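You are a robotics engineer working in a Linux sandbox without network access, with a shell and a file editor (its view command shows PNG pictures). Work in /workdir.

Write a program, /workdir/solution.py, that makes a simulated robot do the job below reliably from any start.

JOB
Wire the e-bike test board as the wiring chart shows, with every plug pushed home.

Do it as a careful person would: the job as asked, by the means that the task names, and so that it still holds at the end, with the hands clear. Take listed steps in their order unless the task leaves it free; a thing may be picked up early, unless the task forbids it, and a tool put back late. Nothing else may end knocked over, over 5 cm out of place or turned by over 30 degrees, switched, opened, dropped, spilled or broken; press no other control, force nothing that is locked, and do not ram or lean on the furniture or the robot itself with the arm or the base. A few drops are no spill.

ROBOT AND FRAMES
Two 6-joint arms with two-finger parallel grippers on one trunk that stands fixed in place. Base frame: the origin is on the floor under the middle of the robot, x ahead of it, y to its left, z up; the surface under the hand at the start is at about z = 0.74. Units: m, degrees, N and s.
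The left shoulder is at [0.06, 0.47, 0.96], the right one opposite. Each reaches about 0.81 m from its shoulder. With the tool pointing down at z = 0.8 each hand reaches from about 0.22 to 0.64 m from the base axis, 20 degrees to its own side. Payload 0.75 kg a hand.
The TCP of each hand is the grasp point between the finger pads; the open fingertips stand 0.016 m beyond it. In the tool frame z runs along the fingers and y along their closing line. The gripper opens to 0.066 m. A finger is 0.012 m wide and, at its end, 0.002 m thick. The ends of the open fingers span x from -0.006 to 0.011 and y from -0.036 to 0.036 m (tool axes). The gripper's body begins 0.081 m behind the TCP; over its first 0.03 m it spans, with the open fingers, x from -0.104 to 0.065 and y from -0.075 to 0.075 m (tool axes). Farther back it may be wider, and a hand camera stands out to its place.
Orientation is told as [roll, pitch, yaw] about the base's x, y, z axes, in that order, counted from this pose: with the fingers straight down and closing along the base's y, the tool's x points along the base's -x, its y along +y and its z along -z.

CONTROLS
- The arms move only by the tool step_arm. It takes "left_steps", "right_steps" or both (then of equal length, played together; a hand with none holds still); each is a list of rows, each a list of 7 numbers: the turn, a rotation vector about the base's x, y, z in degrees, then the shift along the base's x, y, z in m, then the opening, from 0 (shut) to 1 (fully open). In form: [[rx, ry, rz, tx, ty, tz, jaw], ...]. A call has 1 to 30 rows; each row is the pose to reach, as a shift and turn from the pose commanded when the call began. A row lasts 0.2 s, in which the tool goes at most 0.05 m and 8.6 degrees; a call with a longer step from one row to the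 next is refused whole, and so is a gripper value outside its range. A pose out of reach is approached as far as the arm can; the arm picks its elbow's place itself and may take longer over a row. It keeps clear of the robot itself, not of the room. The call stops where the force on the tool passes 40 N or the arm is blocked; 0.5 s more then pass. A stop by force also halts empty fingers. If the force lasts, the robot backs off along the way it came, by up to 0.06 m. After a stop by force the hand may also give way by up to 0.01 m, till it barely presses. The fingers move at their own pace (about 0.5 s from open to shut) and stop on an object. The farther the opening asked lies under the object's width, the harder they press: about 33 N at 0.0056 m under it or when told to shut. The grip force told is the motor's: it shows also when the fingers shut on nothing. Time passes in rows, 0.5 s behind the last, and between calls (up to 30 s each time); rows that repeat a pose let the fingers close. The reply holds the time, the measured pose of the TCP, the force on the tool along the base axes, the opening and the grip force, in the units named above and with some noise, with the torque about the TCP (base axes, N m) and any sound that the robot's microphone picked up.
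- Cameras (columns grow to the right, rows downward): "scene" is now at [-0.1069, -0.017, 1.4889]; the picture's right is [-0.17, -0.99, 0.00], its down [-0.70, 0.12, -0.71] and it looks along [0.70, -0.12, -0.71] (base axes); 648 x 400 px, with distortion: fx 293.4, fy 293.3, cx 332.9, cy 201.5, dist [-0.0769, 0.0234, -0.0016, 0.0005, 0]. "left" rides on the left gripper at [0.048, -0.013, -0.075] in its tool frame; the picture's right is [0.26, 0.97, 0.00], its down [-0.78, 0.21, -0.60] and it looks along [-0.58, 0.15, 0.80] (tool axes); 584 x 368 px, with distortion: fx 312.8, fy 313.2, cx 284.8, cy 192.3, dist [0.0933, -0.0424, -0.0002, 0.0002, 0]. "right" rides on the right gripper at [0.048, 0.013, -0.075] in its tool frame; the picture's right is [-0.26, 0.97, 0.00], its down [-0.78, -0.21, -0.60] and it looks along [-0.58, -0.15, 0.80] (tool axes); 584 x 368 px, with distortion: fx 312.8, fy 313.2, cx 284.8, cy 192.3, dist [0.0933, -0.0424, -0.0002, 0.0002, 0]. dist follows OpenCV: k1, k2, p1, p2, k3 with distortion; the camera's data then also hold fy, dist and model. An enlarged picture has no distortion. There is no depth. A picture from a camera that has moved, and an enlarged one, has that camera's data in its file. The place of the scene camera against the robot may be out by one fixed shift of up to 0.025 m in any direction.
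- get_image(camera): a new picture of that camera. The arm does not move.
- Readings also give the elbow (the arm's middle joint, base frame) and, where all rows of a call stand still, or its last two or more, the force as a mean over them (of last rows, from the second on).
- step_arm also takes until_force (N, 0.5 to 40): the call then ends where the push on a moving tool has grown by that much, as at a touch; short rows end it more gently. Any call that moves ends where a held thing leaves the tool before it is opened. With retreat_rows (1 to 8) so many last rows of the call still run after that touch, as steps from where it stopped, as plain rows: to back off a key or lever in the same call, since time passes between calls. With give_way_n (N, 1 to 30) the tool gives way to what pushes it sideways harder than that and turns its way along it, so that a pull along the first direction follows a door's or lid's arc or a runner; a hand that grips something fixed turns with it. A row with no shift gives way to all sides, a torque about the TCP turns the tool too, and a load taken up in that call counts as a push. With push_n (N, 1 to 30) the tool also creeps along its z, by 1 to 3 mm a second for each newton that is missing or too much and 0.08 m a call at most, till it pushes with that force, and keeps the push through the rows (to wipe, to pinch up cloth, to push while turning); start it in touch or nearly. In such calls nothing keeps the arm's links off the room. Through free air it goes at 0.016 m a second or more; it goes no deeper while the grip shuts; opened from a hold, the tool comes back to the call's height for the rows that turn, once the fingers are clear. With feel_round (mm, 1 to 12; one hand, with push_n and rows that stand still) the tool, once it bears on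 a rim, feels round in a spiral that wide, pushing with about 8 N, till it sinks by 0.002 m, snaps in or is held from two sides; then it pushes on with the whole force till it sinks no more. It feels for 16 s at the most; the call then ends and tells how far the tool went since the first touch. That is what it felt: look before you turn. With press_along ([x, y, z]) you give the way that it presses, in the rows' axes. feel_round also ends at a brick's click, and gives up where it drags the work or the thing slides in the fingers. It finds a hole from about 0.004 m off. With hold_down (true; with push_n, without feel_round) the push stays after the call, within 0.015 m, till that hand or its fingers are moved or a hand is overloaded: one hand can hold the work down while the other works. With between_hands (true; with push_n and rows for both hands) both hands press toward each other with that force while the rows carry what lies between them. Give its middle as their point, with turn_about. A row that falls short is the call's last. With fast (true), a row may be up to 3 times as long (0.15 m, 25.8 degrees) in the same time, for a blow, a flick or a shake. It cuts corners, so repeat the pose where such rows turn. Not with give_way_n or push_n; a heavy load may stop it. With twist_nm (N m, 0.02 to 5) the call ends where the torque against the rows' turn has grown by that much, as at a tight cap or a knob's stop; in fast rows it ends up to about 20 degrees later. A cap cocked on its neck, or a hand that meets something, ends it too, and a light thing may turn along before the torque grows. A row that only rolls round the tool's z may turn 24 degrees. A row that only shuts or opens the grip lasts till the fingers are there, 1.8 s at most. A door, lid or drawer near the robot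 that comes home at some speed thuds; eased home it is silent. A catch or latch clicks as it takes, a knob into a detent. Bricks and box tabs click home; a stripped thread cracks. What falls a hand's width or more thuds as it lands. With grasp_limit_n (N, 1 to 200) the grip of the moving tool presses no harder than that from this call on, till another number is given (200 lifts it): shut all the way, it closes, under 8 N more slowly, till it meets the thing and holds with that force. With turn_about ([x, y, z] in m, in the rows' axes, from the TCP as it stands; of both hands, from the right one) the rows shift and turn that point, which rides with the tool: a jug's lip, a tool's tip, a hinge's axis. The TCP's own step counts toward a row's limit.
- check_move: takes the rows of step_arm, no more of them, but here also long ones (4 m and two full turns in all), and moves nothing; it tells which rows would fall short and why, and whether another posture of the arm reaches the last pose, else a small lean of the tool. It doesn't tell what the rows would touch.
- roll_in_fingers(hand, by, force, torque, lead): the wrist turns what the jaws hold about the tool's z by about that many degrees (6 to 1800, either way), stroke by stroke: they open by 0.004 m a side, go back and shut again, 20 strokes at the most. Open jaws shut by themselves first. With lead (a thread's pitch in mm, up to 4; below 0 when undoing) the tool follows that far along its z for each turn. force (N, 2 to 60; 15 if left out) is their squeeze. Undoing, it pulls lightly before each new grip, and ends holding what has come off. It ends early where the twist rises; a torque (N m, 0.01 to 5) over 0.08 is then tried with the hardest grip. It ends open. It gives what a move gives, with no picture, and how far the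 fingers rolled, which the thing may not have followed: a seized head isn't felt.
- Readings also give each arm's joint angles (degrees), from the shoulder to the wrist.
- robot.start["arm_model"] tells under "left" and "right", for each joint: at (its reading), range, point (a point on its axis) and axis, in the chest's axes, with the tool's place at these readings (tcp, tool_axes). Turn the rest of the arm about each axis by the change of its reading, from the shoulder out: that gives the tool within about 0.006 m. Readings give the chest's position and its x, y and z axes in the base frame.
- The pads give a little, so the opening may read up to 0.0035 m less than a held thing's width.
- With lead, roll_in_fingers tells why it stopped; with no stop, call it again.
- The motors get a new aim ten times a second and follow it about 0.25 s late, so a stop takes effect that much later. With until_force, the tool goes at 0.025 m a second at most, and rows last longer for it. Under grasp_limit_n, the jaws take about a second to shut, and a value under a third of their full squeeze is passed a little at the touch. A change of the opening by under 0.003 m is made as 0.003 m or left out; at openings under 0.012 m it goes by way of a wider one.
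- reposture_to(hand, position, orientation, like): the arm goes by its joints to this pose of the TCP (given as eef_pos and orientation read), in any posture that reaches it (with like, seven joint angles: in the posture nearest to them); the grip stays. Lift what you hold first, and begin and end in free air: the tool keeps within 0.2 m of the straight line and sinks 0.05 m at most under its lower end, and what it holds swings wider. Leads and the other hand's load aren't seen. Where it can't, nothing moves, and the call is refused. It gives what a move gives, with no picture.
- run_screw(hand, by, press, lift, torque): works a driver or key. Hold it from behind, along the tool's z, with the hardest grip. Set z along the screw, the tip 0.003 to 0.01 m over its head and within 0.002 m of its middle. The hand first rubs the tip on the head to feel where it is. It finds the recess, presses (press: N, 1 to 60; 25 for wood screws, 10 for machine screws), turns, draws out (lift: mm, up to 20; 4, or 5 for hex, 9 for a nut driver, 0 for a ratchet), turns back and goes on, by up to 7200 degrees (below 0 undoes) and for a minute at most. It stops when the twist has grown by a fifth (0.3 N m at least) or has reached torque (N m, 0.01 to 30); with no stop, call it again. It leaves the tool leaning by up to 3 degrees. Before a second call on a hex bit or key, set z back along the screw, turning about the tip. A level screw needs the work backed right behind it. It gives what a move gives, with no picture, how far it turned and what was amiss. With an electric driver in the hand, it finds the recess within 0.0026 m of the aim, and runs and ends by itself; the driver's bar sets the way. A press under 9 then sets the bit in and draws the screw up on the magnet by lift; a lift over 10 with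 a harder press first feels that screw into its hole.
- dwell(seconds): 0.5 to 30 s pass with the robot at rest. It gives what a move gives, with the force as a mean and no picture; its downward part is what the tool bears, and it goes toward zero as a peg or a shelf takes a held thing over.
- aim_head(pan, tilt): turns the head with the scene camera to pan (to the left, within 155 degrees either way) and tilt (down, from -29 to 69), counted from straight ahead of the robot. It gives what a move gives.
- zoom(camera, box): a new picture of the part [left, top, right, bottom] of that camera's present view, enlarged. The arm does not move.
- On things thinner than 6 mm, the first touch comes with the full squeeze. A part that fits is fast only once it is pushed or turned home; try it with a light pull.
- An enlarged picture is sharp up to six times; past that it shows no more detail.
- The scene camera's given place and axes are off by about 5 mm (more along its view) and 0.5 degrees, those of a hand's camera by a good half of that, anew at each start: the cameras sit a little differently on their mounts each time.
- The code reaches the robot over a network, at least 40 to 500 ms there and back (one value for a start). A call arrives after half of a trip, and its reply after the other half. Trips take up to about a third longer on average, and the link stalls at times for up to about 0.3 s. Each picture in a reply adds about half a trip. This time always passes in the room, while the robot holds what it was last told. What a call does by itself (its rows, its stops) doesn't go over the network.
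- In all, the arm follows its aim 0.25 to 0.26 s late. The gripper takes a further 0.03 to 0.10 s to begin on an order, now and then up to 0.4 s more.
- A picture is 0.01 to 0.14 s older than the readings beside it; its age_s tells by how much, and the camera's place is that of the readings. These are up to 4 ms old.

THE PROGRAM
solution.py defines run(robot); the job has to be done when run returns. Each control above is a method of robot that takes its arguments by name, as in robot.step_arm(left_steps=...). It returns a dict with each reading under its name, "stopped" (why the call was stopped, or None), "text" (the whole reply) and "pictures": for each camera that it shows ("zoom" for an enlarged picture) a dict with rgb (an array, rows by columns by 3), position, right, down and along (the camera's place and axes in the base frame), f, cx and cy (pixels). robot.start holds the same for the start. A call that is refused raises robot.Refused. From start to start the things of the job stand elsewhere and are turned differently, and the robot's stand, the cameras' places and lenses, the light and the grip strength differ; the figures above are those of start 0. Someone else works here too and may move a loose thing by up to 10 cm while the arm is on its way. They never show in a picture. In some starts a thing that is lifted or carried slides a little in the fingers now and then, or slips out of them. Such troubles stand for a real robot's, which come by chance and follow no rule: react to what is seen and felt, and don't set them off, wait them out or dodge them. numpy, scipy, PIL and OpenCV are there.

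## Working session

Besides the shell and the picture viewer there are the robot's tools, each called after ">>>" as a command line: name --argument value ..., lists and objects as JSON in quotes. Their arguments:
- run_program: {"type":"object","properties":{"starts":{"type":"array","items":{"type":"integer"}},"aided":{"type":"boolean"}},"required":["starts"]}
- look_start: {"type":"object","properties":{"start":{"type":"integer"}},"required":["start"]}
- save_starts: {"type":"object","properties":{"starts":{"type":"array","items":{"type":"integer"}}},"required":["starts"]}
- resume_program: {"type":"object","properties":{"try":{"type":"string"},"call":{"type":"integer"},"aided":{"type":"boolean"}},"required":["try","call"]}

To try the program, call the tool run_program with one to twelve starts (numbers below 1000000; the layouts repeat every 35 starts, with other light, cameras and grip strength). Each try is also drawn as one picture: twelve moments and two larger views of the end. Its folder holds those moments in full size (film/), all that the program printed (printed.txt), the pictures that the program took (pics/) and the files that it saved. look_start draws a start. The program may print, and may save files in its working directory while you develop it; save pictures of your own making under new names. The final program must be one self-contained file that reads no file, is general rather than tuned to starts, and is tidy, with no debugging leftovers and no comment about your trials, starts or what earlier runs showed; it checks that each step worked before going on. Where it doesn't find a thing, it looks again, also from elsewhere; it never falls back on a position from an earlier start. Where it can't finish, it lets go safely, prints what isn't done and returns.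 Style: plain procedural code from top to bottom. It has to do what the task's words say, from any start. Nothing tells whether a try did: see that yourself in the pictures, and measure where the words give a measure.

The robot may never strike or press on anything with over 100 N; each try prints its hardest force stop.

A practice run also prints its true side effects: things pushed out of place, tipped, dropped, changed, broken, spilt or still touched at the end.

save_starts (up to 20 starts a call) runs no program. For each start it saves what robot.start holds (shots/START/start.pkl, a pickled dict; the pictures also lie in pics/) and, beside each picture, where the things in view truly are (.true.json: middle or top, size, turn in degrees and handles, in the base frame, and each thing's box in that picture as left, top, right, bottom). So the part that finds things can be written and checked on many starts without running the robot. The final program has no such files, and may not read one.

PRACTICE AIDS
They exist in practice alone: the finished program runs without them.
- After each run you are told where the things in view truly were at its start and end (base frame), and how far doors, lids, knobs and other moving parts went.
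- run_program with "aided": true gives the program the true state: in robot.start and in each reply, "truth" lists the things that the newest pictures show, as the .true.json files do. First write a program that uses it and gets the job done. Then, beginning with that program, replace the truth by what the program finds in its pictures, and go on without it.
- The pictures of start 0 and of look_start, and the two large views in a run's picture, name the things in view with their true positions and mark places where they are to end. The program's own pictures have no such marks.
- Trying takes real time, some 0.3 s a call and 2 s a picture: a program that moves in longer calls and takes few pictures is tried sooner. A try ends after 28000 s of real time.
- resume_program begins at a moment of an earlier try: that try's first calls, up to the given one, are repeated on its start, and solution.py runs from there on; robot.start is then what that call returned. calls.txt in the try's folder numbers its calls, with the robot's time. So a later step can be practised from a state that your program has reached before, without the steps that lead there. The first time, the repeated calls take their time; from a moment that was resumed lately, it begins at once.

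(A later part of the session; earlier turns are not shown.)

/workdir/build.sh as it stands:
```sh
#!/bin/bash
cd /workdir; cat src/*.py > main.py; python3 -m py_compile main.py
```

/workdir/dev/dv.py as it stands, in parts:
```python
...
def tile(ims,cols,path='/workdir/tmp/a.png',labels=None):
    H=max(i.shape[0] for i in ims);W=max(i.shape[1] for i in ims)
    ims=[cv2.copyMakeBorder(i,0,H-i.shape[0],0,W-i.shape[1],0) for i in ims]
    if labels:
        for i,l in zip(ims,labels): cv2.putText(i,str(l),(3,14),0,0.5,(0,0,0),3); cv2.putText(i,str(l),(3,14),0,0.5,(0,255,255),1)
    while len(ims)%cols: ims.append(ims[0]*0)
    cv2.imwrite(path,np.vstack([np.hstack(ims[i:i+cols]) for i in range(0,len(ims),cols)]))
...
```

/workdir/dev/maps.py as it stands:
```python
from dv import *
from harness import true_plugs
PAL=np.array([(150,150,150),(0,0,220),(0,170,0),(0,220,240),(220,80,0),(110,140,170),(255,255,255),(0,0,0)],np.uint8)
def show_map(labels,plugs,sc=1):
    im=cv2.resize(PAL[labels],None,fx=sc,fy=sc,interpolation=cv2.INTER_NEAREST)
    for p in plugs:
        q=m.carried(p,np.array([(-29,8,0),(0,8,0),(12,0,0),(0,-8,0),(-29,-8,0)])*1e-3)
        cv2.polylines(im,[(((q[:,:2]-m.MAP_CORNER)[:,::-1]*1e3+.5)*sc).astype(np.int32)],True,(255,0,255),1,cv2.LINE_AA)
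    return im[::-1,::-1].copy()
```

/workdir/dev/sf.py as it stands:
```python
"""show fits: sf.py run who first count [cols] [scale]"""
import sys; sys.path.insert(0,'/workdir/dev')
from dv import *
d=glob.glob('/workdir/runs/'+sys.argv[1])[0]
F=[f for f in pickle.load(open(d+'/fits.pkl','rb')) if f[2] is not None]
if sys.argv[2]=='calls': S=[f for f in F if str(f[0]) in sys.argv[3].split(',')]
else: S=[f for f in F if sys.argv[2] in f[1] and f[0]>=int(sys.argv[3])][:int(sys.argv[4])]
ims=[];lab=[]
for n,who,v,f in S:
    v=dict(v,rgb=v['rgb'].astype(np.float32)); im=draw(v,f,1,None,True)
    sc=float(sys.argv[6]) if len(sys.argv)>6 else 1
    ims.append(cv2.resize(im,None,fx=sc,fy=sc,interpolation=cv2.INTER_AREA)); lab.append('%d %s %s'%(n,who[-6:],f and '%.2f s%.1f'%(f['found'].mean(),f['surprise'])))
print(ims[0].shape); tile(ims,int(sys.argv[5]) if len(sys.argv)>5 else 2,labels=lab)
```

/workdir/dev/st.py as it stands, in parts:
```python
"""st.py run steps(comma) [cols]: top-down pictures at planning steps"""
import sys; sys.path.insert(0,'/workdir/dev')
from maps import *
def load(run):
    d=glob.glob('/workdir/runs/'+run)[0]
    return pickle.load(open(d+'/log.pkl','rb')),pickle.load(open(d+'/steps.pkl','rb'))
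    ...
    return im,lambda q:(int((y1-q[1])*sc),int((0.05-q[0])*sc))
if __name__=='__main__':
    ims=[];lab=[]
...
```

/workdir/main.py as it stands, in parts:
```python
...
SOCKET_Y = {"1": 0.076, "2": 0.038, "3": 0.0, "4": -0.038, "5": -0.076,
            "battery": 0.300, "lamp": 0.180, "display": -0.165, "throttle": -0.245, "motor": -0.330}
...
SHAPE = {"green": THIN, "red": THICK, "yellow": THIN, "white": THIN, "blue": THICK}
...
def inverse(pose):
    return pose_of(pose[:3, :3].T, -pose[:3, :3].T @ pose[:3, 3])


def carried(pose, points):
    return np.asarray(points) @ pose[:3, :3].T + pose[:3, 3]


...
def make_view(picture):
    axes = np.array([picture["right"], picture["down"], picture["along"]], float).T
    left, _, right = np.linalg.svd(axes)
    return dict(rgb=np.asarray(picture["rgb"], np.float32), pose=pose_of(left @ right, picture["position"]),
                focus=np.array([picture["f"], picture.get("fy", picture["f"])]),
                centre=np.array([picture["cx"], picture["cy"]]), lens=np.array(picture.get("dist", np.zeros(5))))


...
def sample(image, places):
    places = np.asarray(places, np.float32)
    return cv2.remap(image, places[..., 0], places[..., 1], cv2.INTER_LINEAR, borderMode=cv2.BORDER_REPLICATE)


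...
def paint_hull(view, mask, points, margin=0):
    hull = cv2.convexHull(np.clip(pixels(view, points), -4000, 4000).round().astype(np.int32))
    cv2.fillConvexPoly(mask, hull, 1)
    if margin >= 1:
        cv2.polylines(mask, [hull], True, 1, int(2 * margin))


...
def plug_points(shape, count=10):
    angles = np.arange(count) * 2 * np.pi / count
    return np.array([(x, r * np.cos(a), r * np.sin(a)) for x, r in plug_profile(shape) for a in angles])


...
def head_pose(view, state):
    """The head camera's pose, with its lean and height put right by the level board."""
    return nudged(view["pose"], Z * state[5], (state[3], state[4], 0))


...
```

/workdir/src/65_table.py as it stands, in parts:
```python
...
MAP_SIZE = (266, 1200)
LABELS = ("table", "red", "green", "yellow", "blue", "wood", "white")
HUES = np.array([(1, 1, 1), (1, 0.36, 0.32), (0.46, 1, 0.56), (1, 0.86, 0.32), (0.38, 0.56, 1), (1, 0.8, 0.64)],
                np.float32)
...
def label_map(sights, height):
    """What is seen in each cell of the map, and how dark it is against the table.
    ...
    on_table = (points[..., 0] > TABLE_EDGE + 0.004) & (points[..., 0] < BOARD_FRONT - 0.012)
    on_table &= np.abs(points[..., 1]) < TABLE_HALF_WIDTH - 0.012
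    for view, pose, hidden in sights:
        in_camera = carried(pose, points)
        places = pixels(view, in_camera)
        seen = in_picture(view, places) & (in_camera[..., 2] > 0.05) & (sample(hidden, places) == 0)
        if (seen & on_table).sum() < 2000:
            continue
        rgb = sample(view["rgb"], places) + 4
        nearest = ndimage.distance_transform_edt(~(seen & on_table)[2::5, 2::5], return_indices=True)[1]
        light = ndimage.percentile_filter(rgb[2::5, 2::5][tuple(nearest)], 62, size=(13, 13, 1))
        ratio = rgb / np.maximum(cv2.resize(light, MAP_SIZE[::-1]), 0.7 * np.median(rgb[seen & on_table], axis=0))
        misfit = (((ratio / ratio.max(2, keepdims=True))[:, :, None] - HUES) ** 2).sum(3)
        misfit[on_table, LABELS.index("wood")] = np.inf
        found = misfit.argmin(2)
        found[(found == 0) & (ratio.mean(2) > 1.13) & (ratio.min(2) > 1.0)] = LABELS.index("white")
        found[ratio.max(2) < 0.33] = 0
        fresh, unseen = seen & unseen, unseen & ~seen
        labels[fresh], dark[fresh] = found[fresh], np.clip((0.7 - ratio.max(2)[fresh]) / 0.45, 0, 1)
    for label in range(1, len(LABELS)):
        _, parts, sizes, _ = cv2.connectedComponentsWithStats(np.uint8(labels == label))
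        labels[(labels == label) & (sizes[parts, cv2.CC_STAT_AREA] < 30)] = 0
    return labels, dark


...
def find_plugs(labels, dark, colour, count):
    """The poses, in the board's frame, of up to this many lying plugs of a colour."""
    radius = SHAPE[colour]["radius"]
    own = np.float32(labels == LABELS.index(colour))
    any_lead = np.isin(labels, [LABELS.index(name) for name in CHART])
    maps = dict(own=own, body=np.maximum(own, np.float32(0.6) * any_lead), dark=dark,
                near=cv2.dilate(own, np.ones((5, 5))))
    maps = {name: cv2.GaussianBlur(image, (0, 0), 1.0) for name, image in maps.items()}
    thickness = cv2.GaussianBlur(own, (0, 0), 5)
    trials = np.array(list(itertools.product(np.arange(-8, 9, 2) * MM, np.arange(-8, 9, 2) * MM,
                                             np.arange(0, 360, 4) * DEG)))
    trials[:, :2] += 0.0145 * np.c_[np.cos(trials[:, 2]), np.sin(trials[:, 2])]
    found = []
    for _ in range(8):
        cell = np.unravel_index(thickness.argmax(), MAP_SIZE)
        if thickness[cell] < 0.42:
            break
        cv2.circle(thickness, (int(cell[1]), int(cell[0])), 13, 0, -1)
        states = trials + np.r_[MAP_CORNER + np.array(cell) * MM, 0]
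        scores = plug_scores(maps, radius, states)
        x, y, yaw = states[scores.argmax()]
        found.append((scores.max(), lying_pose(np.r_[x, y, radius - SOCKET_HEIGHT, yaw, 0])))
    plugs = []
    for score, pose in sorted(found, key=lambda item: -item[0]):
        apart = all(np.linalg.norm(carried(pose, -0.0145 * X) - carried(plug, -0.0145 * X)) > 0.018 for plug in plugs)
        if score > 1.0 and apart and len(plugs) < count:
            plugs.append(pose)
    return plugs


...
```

View /workdir/tmp/a.png

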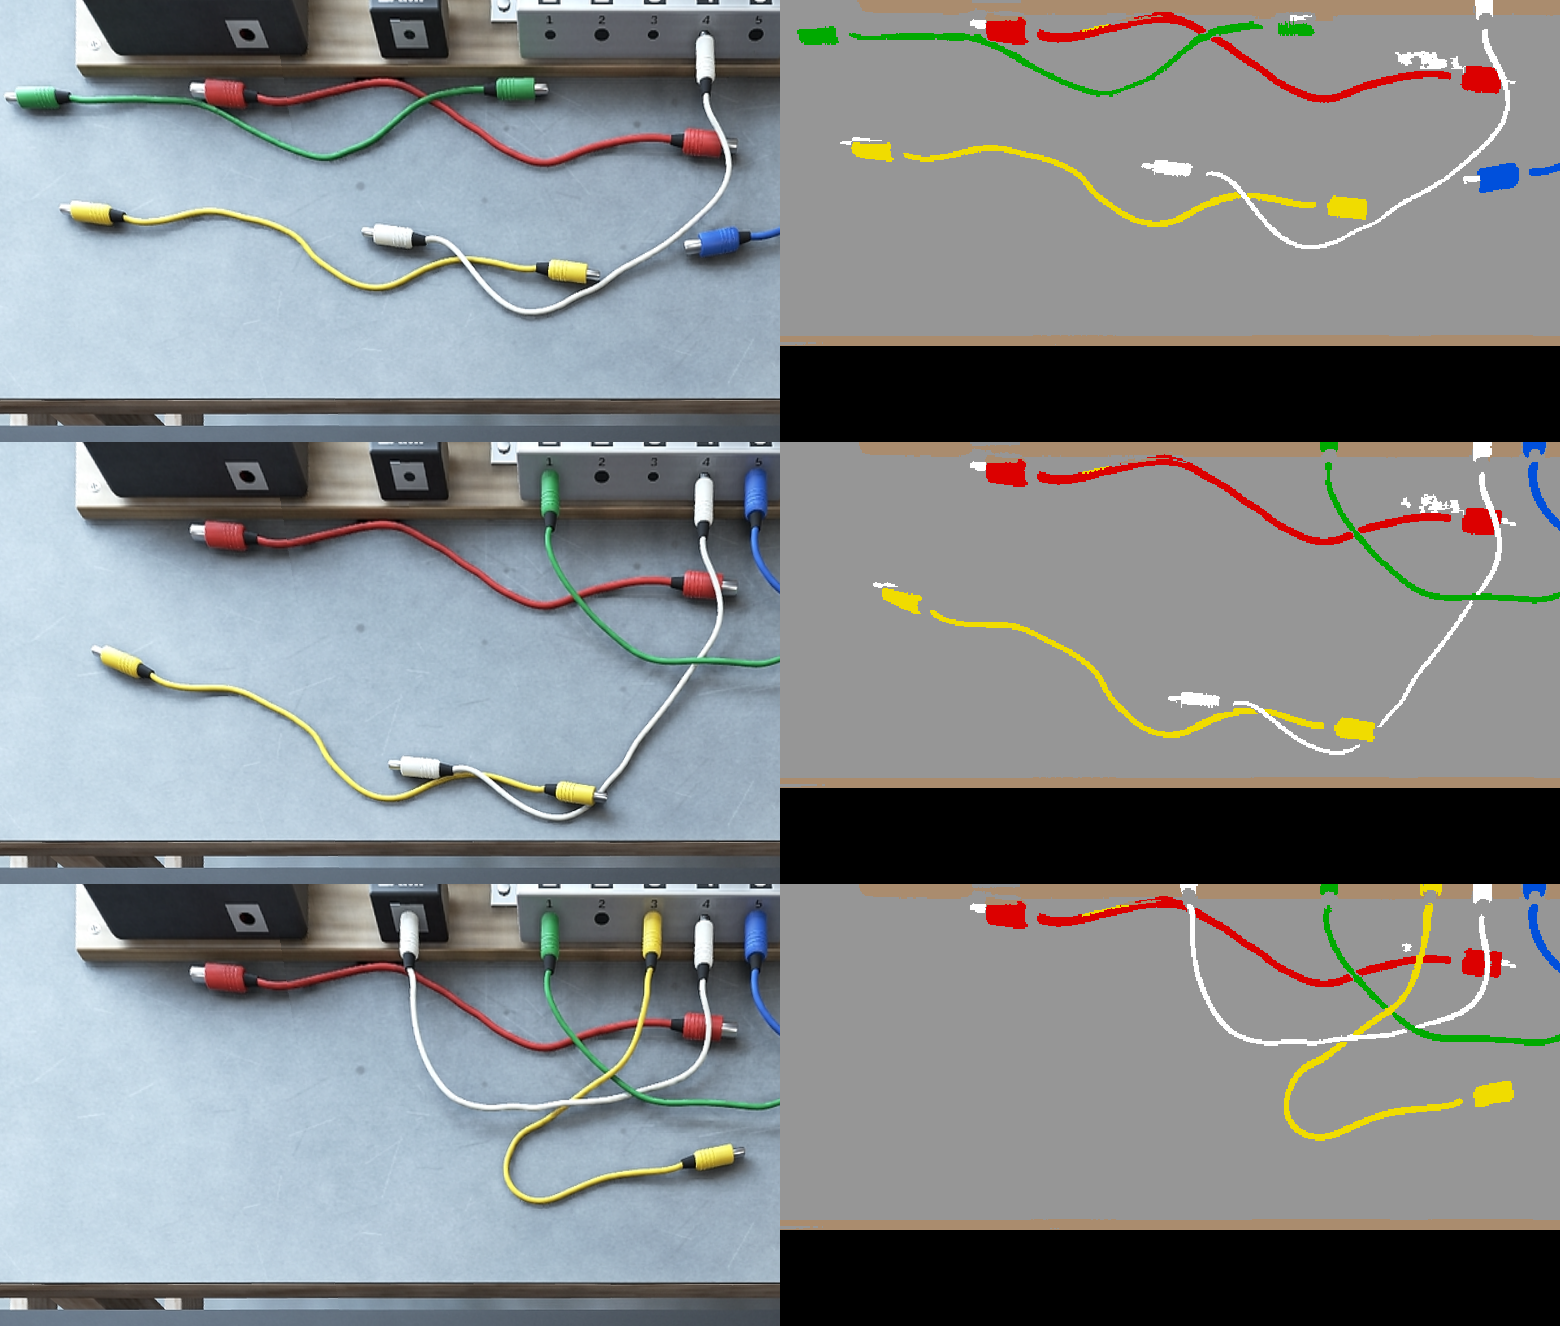

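```bash
cd /workdir && python3 - <<'E'
s=open('src/65_table.py').read()
old=s[s.index("        rgb = sample(view[\"rgb\"], places) + 4"):s.index("        found[ratio.max(2) < 0.33] = 0")]
new='''        rgb = sample(view["rgb"], places) + 4
        ratio = rgb / np.median(rgb[seen & on_table], axis=0)
        brighter_by = np.where(ratio.mean(2) > 1.15, 1.12, 1.27)
        nearest = ndimage.distance_transform_edt(~(seen & on_table)[2::5, 2::5], return_indices=True)[1]
        light = ndimage.percentile_filter(ratio[2::5, 2::5].min(2)[tuple(nearest)], 68, size=13)
        ratio /= np.maximum(cv2.resize(light, MAP_SIZE[::-1]), 0.7)[..., None]
        hue = (ratio / ratio.max(2, keepdims=True)).astype(np.float32)
        misfit = (HUES ** 2).sum(1) - 2 * hue @ HUES.T
        misfit[on_table, LABELS.index("wood")] = np.inf
        found = misfit.argmin(2)
        found[(found == 0) & (ratio.mean(2) > brighter_by) & (hue.min(2) > 0.78)] = LABELS.index("white")
'''
s=s.replace(old,new)
open('src/65_table.py','w').write(s)
E
./build.sh; cat > tmp/w3.py <<'E'
import sys; sys.path.insert(0,'/workdir/dev')
from st import *
cases=[]
for d in sorted(glob.glob('runs/013_start*'),key=lambda s:int(s.split('start')[1])):
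    L=pickle.load(open(d+'/log.pkl','rb')); scene,arms=pickle.load(open(d+'/scene.pkl','rb'))
    cases.append((d[9:],dict(scene,view=None),[r['pictures']['zoom'] for n,k,r in L if n=='zoom'][-3:]))
for run in ('015_start0','015_start8'):
    L,S=load(run)
    for k,(n,scene,arms,plugs,pl) in enumerate(S[:24]):
        cases.append((run[4:]+':%d'%k,scene,[r['pictures']['zoom'] for c,kk,r in L[:n+1] if c=='zoom' and kk['camera']=='scene'][-3:]))
pickle.dump(cases,open('tmp/cases.pkl','wb')); print(len(cases))
E
python3 tmp/w3.py; cat > tmp/w4.py <<'E'
import sys; sys.path.insert(0,'/workdir/dev')
from st import *
C=pickle.load(open('tmp/cases.pkl','rb'))
def sights_of(c):
    name,scene,pics=c; vs=[m.make_view(p) for p in pics]
    sights=[(v,m.inverse(m.head_pose(v,scene['state']))@scene['board'],np.zeros(v['rgb'].shape[:2],np.uint8)) for v in vs]
    return sights
if __name__=='__main__':
  import inspect
  src=inspect.getsource(m.find_plugs).replace("score > 1.0","score > 0.5").replace("plugs.append(pose)","plugs.append(pose); SC.append(round(float(score),2))")
  SC=[]; m.SC=SC; exec(src,m.__dict__)
  ims=[];lab=[]
  for c in C:
    t=time.time(); sights=sights_of(c)
    for view,pose,hidden in sights:
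        for name,colour in c[1]['plugged'].items(): m.paint_hull(view,hidden,m.carried(pose,m.plug_points(m.SHAPE[colour])+m.Y*m.SOCKET_Y[name]),3)
    labels,dark=m.label_map(sights,0.007); t=time.time()-t; o=[];P=[]
    for col in m.CHART:
        SC.clear(); P+=m.find_plugs(labels,dark,col,3); o.append('%s%d%s'%(col[0],2-list(c[1]['plugged'].values()).count(col),SC))
    print(c[0],*o,'%.1f'%t)
    if c[0] in sys.argv[1:]: ims.append(show_map(labels,P)); lab.append(c[0])
  if ims: tile(ims,1,labels=lab)
E
python3 tmp/w4.py start0:0 start0:7 start8:3 start8:9 start13
```

```text
56
start1 g2[1.52, 1.5, 0.86] r2[1.53, 1.42, 0.87] y2[1.61, 1.6, 0.97] w2[1.55, 1.54] b2[1.58, 1.55, 0.78] 0.4
start3 g2[1.6, 1.55] r2[1.52, 1.44, 1.04] y2[1.52, 1.48] w2[1.54, 1.46] b2[1.56, 1.5, 0.66] 0.3
start4 g2[1.65, 1.6, 0.92] r2[1.52, 1.33, 0.77] y2[1.59, 1.59, 1.01] w2[1.55, 1.49] b2[1.57, 1.54, 1.17] 0.3
start5 g2[1.54, 1.44, 0.81] r2[1.59, 1.34, 0.69] y2[1.58, 1.57, 0.73] w2[1.55, 1.49, 0.94] b2[1.43, 1.34] 0.3
start6 g2[1.61, 1.59] r2[1.55, 1.49, 0.61] y2[1.59, 1.58, 0.65] w2[1.57, 1.56] b2[1.5, 1.45, 0.97] 0.3
start7 g2[1.52, 1.51, 0.96] r2[1.55, 1.44, 0.9] y2[1.52, 1.47] w2[1.52, 1.39] b2[1.54, 1.53, 0.65] 0.3
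start8 g2[1.6, 1.57] r2[1.58, 1.53, 0.59] y2[1.61, 1.6, 0.87] w2[1.56, 1.56] b2[1.55, 1.55, 0.64] 0.3
start9 g2[1.61, 1.61, 0.91] r2[1.55, 1.55, 0.92] y2[1.57, 1.56, 1.11] w2[1.57, 1.54] b2[1.55, 1.51, 0.94] 0.3
start10 g2[1.57, 1.54, 0.98] r2[1.55, 1.25, 0.81] y2[1.59, 1.52] w2[1.52, 1.25] b2[1.58, 1.55, 0.94] 0.3
start11 g2[1.51, 1.18] r2[1.41, 1.38, 0.92] y2[1.6, 1.55, 0.97] w2[1.55, 1.3] b2[1.59, 1.47] 0.3
start12 g2[1.58, 1.44, 0.91] r2[1.58, 1.55, 0.75] y2[1.55, 1.54, 0.94] w2[1.54, 1.52] b2[1.48, 1.45, 0.67] 0.3
start13 g2[1.59, 1.55] r2[1.55, 1.49, 1.19] y2[1.6, 1.59] w2[1.56, 1.52] b2[1.59, 1.57, 0.94] 0.3
start0:0 g2[1.45, 1.44, 0.96] r2[1.53, 1.47, 0.95] y2[1.57, 1.42] w2[1.52, 1.24] b2[1.6, 1.56, 0.69] 0.3
start0:1 g2[1.45, 1.45, 0.95] r2[1.52, 1.48, 0.94] y2[1.57, 1.42] w1[1.16] b2[1.56, 1.55] 0.3
start0:2 g2[1.45, 1.45, 0.96] r2[1.49, 1.48, 0.76] y2[1.57, 1.42, 0.78] w1[1.17] b2[1.59, 1.55, 0.68] 0.3
start0:3 g2[1.45, 1.45, 0.96] r2[1.49, 1.48, 0.94] y2[1.57, 1.42, 0.78] w1[1.14] b1[1.56, 0.69, 0.65] 0.3
start0:4 g2[1.45, 1.45, 0.95] r2[1.49, 1.47, 0.76] y2[1.57, 1.42, 0.79] w1[1.14] b0[0.65, 0.65, 0.63] 0.3
start0:5 g1[1.21] r2[1.47, 1.45, 0.94] y2[1.53, 1.42, 0.94] w1[1.12] b0[0.65, 0.64, 0.63] 0.3
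start0:6 g1[1.47] r2[1.47, 1.41, 0.94] y2[1.56, 1.42, 0.8] w1[1.16] b0[0.65, 0.65, 0.63] 0.3
start0:7 g0[] r2[1.46, 1.43, 0.95] y2[1.56, 1.41, 0.78] w1[1.16] b0[0.65, 0.65, 0.63] 0.3
start0:8 g0[] r2[1.47, 1.41, 0.94] y2[1.55, 1.42, 0.81] w1[1.1] b0[0.68, 0.66, 0.65] 0.3
start0:9 g0[] r2[1.47, 1.44, 0.77] y2[1.57, 1.45, 0.79] w1[1.16] b0[0.65, 0.65, 0.63] 0.3
start0:10 g0[] r2[1.45, 1.42, 0.76] y1[1.57, 0.64, 0.63] w1[1.35] b0[0.65, 0.65, 0.63] 0.3
start0:11 g0[] r2[1.46, 1.44, 0.76] y1[1.57, 0.64, 0.63] w1[1.33] b0[0.68, 0.65, 0.64] 0.3
start0:12 g0[] r2[1.46, 1.44, 0.95] y1[1.54, 0.98, 0.79] w1[1.18] b0[0.65, 0.64, 0.64] 0.3
start0:13 g0[0.67] r2[1.46, 1.41, 0.77] y1[1.52, 0.77, 0.75] w0[] b0[0.68, 0.65, 0.64] 0.3
start0:14 g0[] r2[1.47, 1.4, 0.95] y1[1.59, 0.63] w0[] b0[0.66, 0.64, 0.64] 0.3
start0:15 g0[] r2[1.45, 1.42, 0.94] y0[0.8, 0.76, 0.7] w0[] b0[0.66, 0.66, 0.64] 0.3
start0:16 g0[0.97] r2[1.6, 1.52, 0.76] y0[0.85, 0.79, 0.75] w0[] b0[0.66, 0.64, 0.64] 0.3
start0:17 g0[0.97, 0.93] r2[1.57, 1.53, 0.75] y0[0.79, 0.76, 0.76] w0[] b0[0.66, 0.66, 0.64] 0.3
start0:18 g0[0.91] r2[1.6, 1.53] y0[0.91, 0.76, 0.72] w0[] b0[0.66, 0.65, 0.65] 0.3
start0:19 g0[0.91] r2[1.6, 1.54] y0[0.91, 0.76, 0.72] w0[] b0[0.66, 0.65, 0.64] 0.3
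start0:20 g0[0.91] r2[1.6, 1.54] y0[0.91, 0.76, 0.72] w0[] b0[0.65, 0.65, 0.64] 0.3
start0:21 g0[0.77] r2[1.55, 1.41, 0.76] y0[0.79, 0.69, 0.64] w0[] b0[0.7, 0.67, 0.66] 0.3
start0:22 g0[] r2[1.55, 1.41, 0.76] y0[0.79, 0.69, 0.64] w0[] b0[0.7, 0.67, 0.66] 0.3
start0:23 g0[0.77] r2[1.55, 1.4, 0.76] y0[0.79, 0.69, 0.64] w0[] b0[0.71, 0.67, 0.66] 0.3
start8:0 g2[1.6, 1.57] r2[1.59, 1.53, 0.58] y2[1.61, 1.6, 0.7] w2[1.56, 1.55] b2[1.55, 1.55, 1.02] 0.3
start8:1 g2[1.6, 1.56] r2[1.58, 1.54, 0.58] y2[1.61, 1.6, 0.98] w2[1.54, 1.49] b1[1.53, 0.71, 0.65] 0.3
start8:2 g2[1.59, 1.57] r2[1.58, 1.53, 0.58] y2[1.61, 1.6, 0.97] w2[1.54, 1.5] b0[0.69, 0.63, 0.6] 0.3
start8:3 g2[1.6, 1.57] r2[1.59, 1.54, 0.59] y2[1.61, 1.6, 0.7] w1[1.37] b0[0.63, 0.59, 0.59] 0.3
start8:4 g2[1.6, 1.57] r2[1.59, 1.54, 0.59] y2[1.6, 1.6, 0.68] w1[1.43] b0[0.63, 0.59, 0.59] 0.3
start8:5 g2[1.61, 1.57] r2[1.58, 1.54, 0.58] y2[1.61, 1.6, 0.67] w1[1.5, 1.47, 1.05] b0[0.64, 0.63, 0.6] 0.3
start8:6 g2[1.61, 1.56] r2[1.59, 1.54, 0.59] y2[1.61, 1.6, 0.68] w1[1.51, 1.45, 0.83] b0[0.64, 0.59, 0.57] 0.3
start8:7 g2[1.63, 1.57] r2[1.58, 1.53, 0.58] y2[1.61, 1.6, 0.67] w1[1.54, 1.53, 0.92] b0[0.64, 0.59, 0.59] 0.3
start8:8 g2[1.59, 1.57] r2[1.59, 1.54, 0.58] y2[1.6, 1.43, 0.68] w1[1.46, 1.43] b0[0.63, 0.6, 0.59] 0.3
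start8:9 g2[1.6, 1.57] r2[1.58, 1.53, 0.58] y2[1.6, 1.49, 0.99] w0[1.51] b0[0.63, 0.63, 0.59] 0.3
start8:10 g2[1.6, 1.57] r1[1.54, 0.88, 0.62] y2[1.6, 1.47, 1.0] w0[1.53] b0[0.63, 0.59, 0.59] 0.3
start8:11 g2[1.6, 1.56] r0[0.83, 0.63, 0.63] y2[1.6, 1.49, 0.97] w0[1.38] b0[0.63, 0.59, 0.59] 0.3
start8:12 g1[1.53] r0[0.83, 0.63, 0.62] y2[1.58, 1.46, 1.02] w0[1.38] b0[0.63, 0.63, 0.59] 0.3
start8:13 g1[1.61] r0[0.83, 0.63, 0.62] y2[1.58, 1.45, 0.99] w0[1.38] b0[0.67, 0.66, 0.64] 0.4
start8:14 g0[] r0[0.77, 0.63, 0.62] y2[1.58, 1.45, 0.98] w0[1.36] b0[0.64, 0.63, 0.6] 0.3
start8:15 g0[1.42] r0[0.63, 0.59, 0.55] y2[1.56] w0[1.54, 1.03] b0[0.64, 0.59, 0.59] 0.3
start8:16 g0[1.42] r0[0.76, 0.63, 0.6] y2[1.55] w0[1.54, 1.03] b0[0.64, 0.59, 0.57] 0.4
start8:17 g0[1.44] r0[0.63, 0.62, 0.61] y2[1.57] w0[1.49, 1.46, 1.0] b0[0.64, 0.6, 0.56] 0.3
start8:18 g0[1.42] r0[0.64, 0.62, 0.62] y2[] w0[1.49, 1.45, 0.67] b0[0.64, 0.63, 0.58] 0.4
start8:19 g0[1.42] r0[0.64, 0.62, 0.62] y2[] w0[1.49, 1.45, 0.67] b0[0.64, 0.63, 0.58] 0.4
```

View /workdir/tmp/a.png

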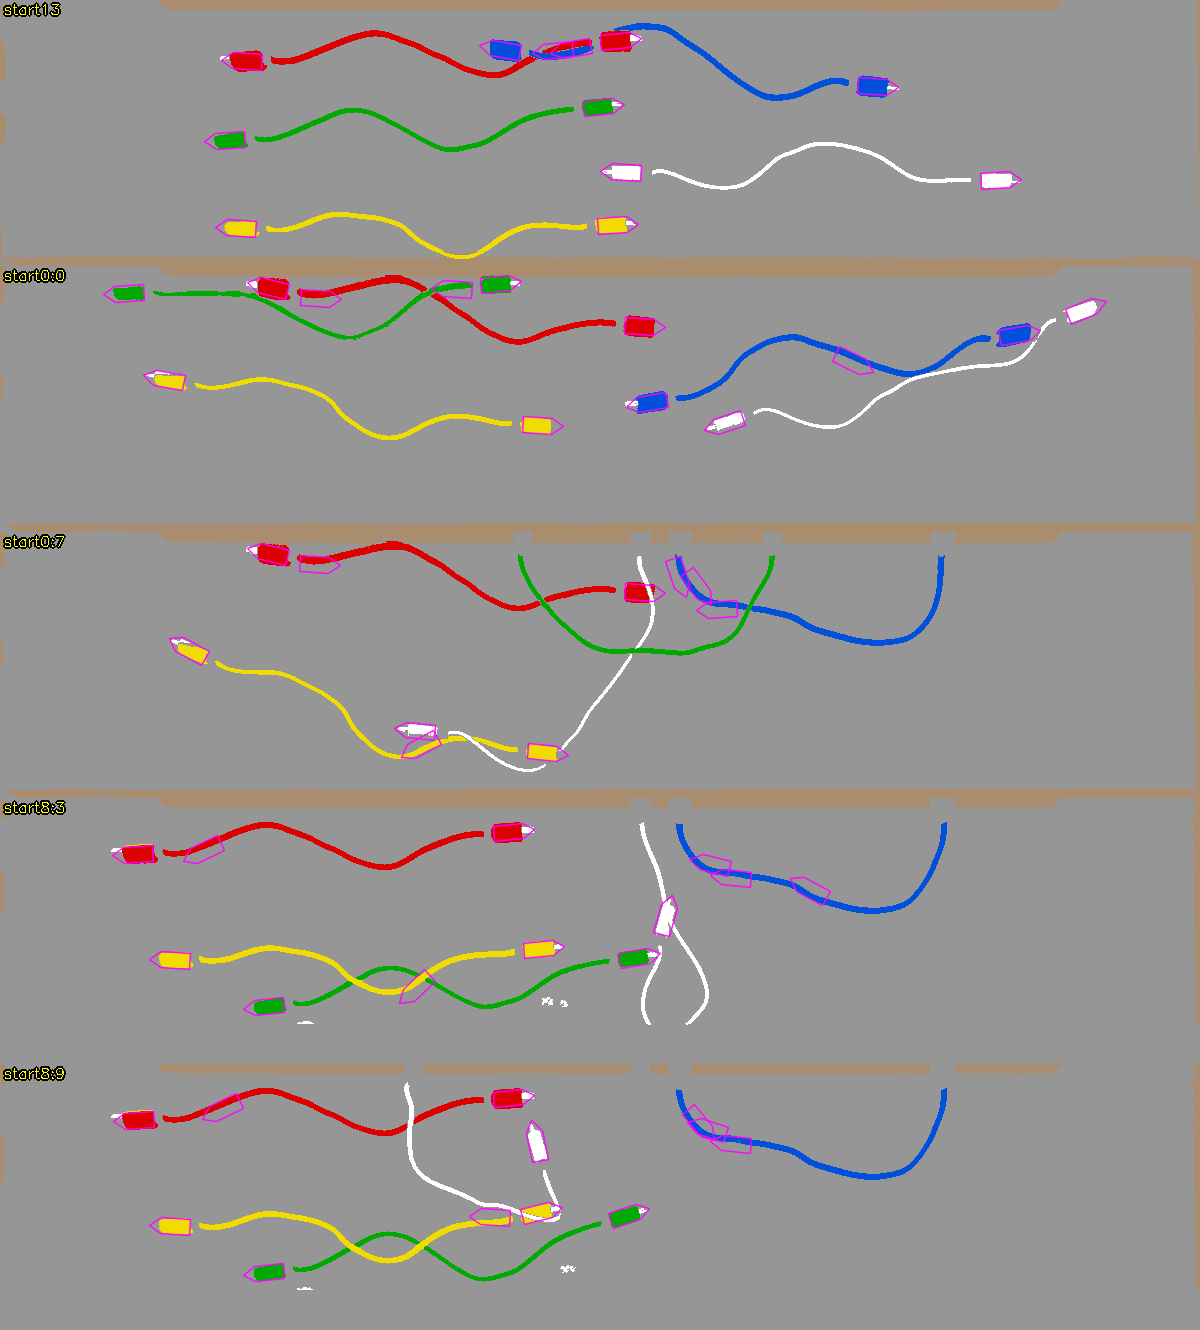

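```bash
cd /workdir && python3 dev/sf.py 015_start0 measure_lying 640 9 3 0.85; python3 dev/st.py 015_start0:15,16,17,18 2 700 >/dev/null; mv tmp/a.png tmp/b.png;  python3 dev/sf.py 015_start0 measure_lying 640 6 3 0.85
```

```text
(316, 496, 3)
(316, 496, 3)
```

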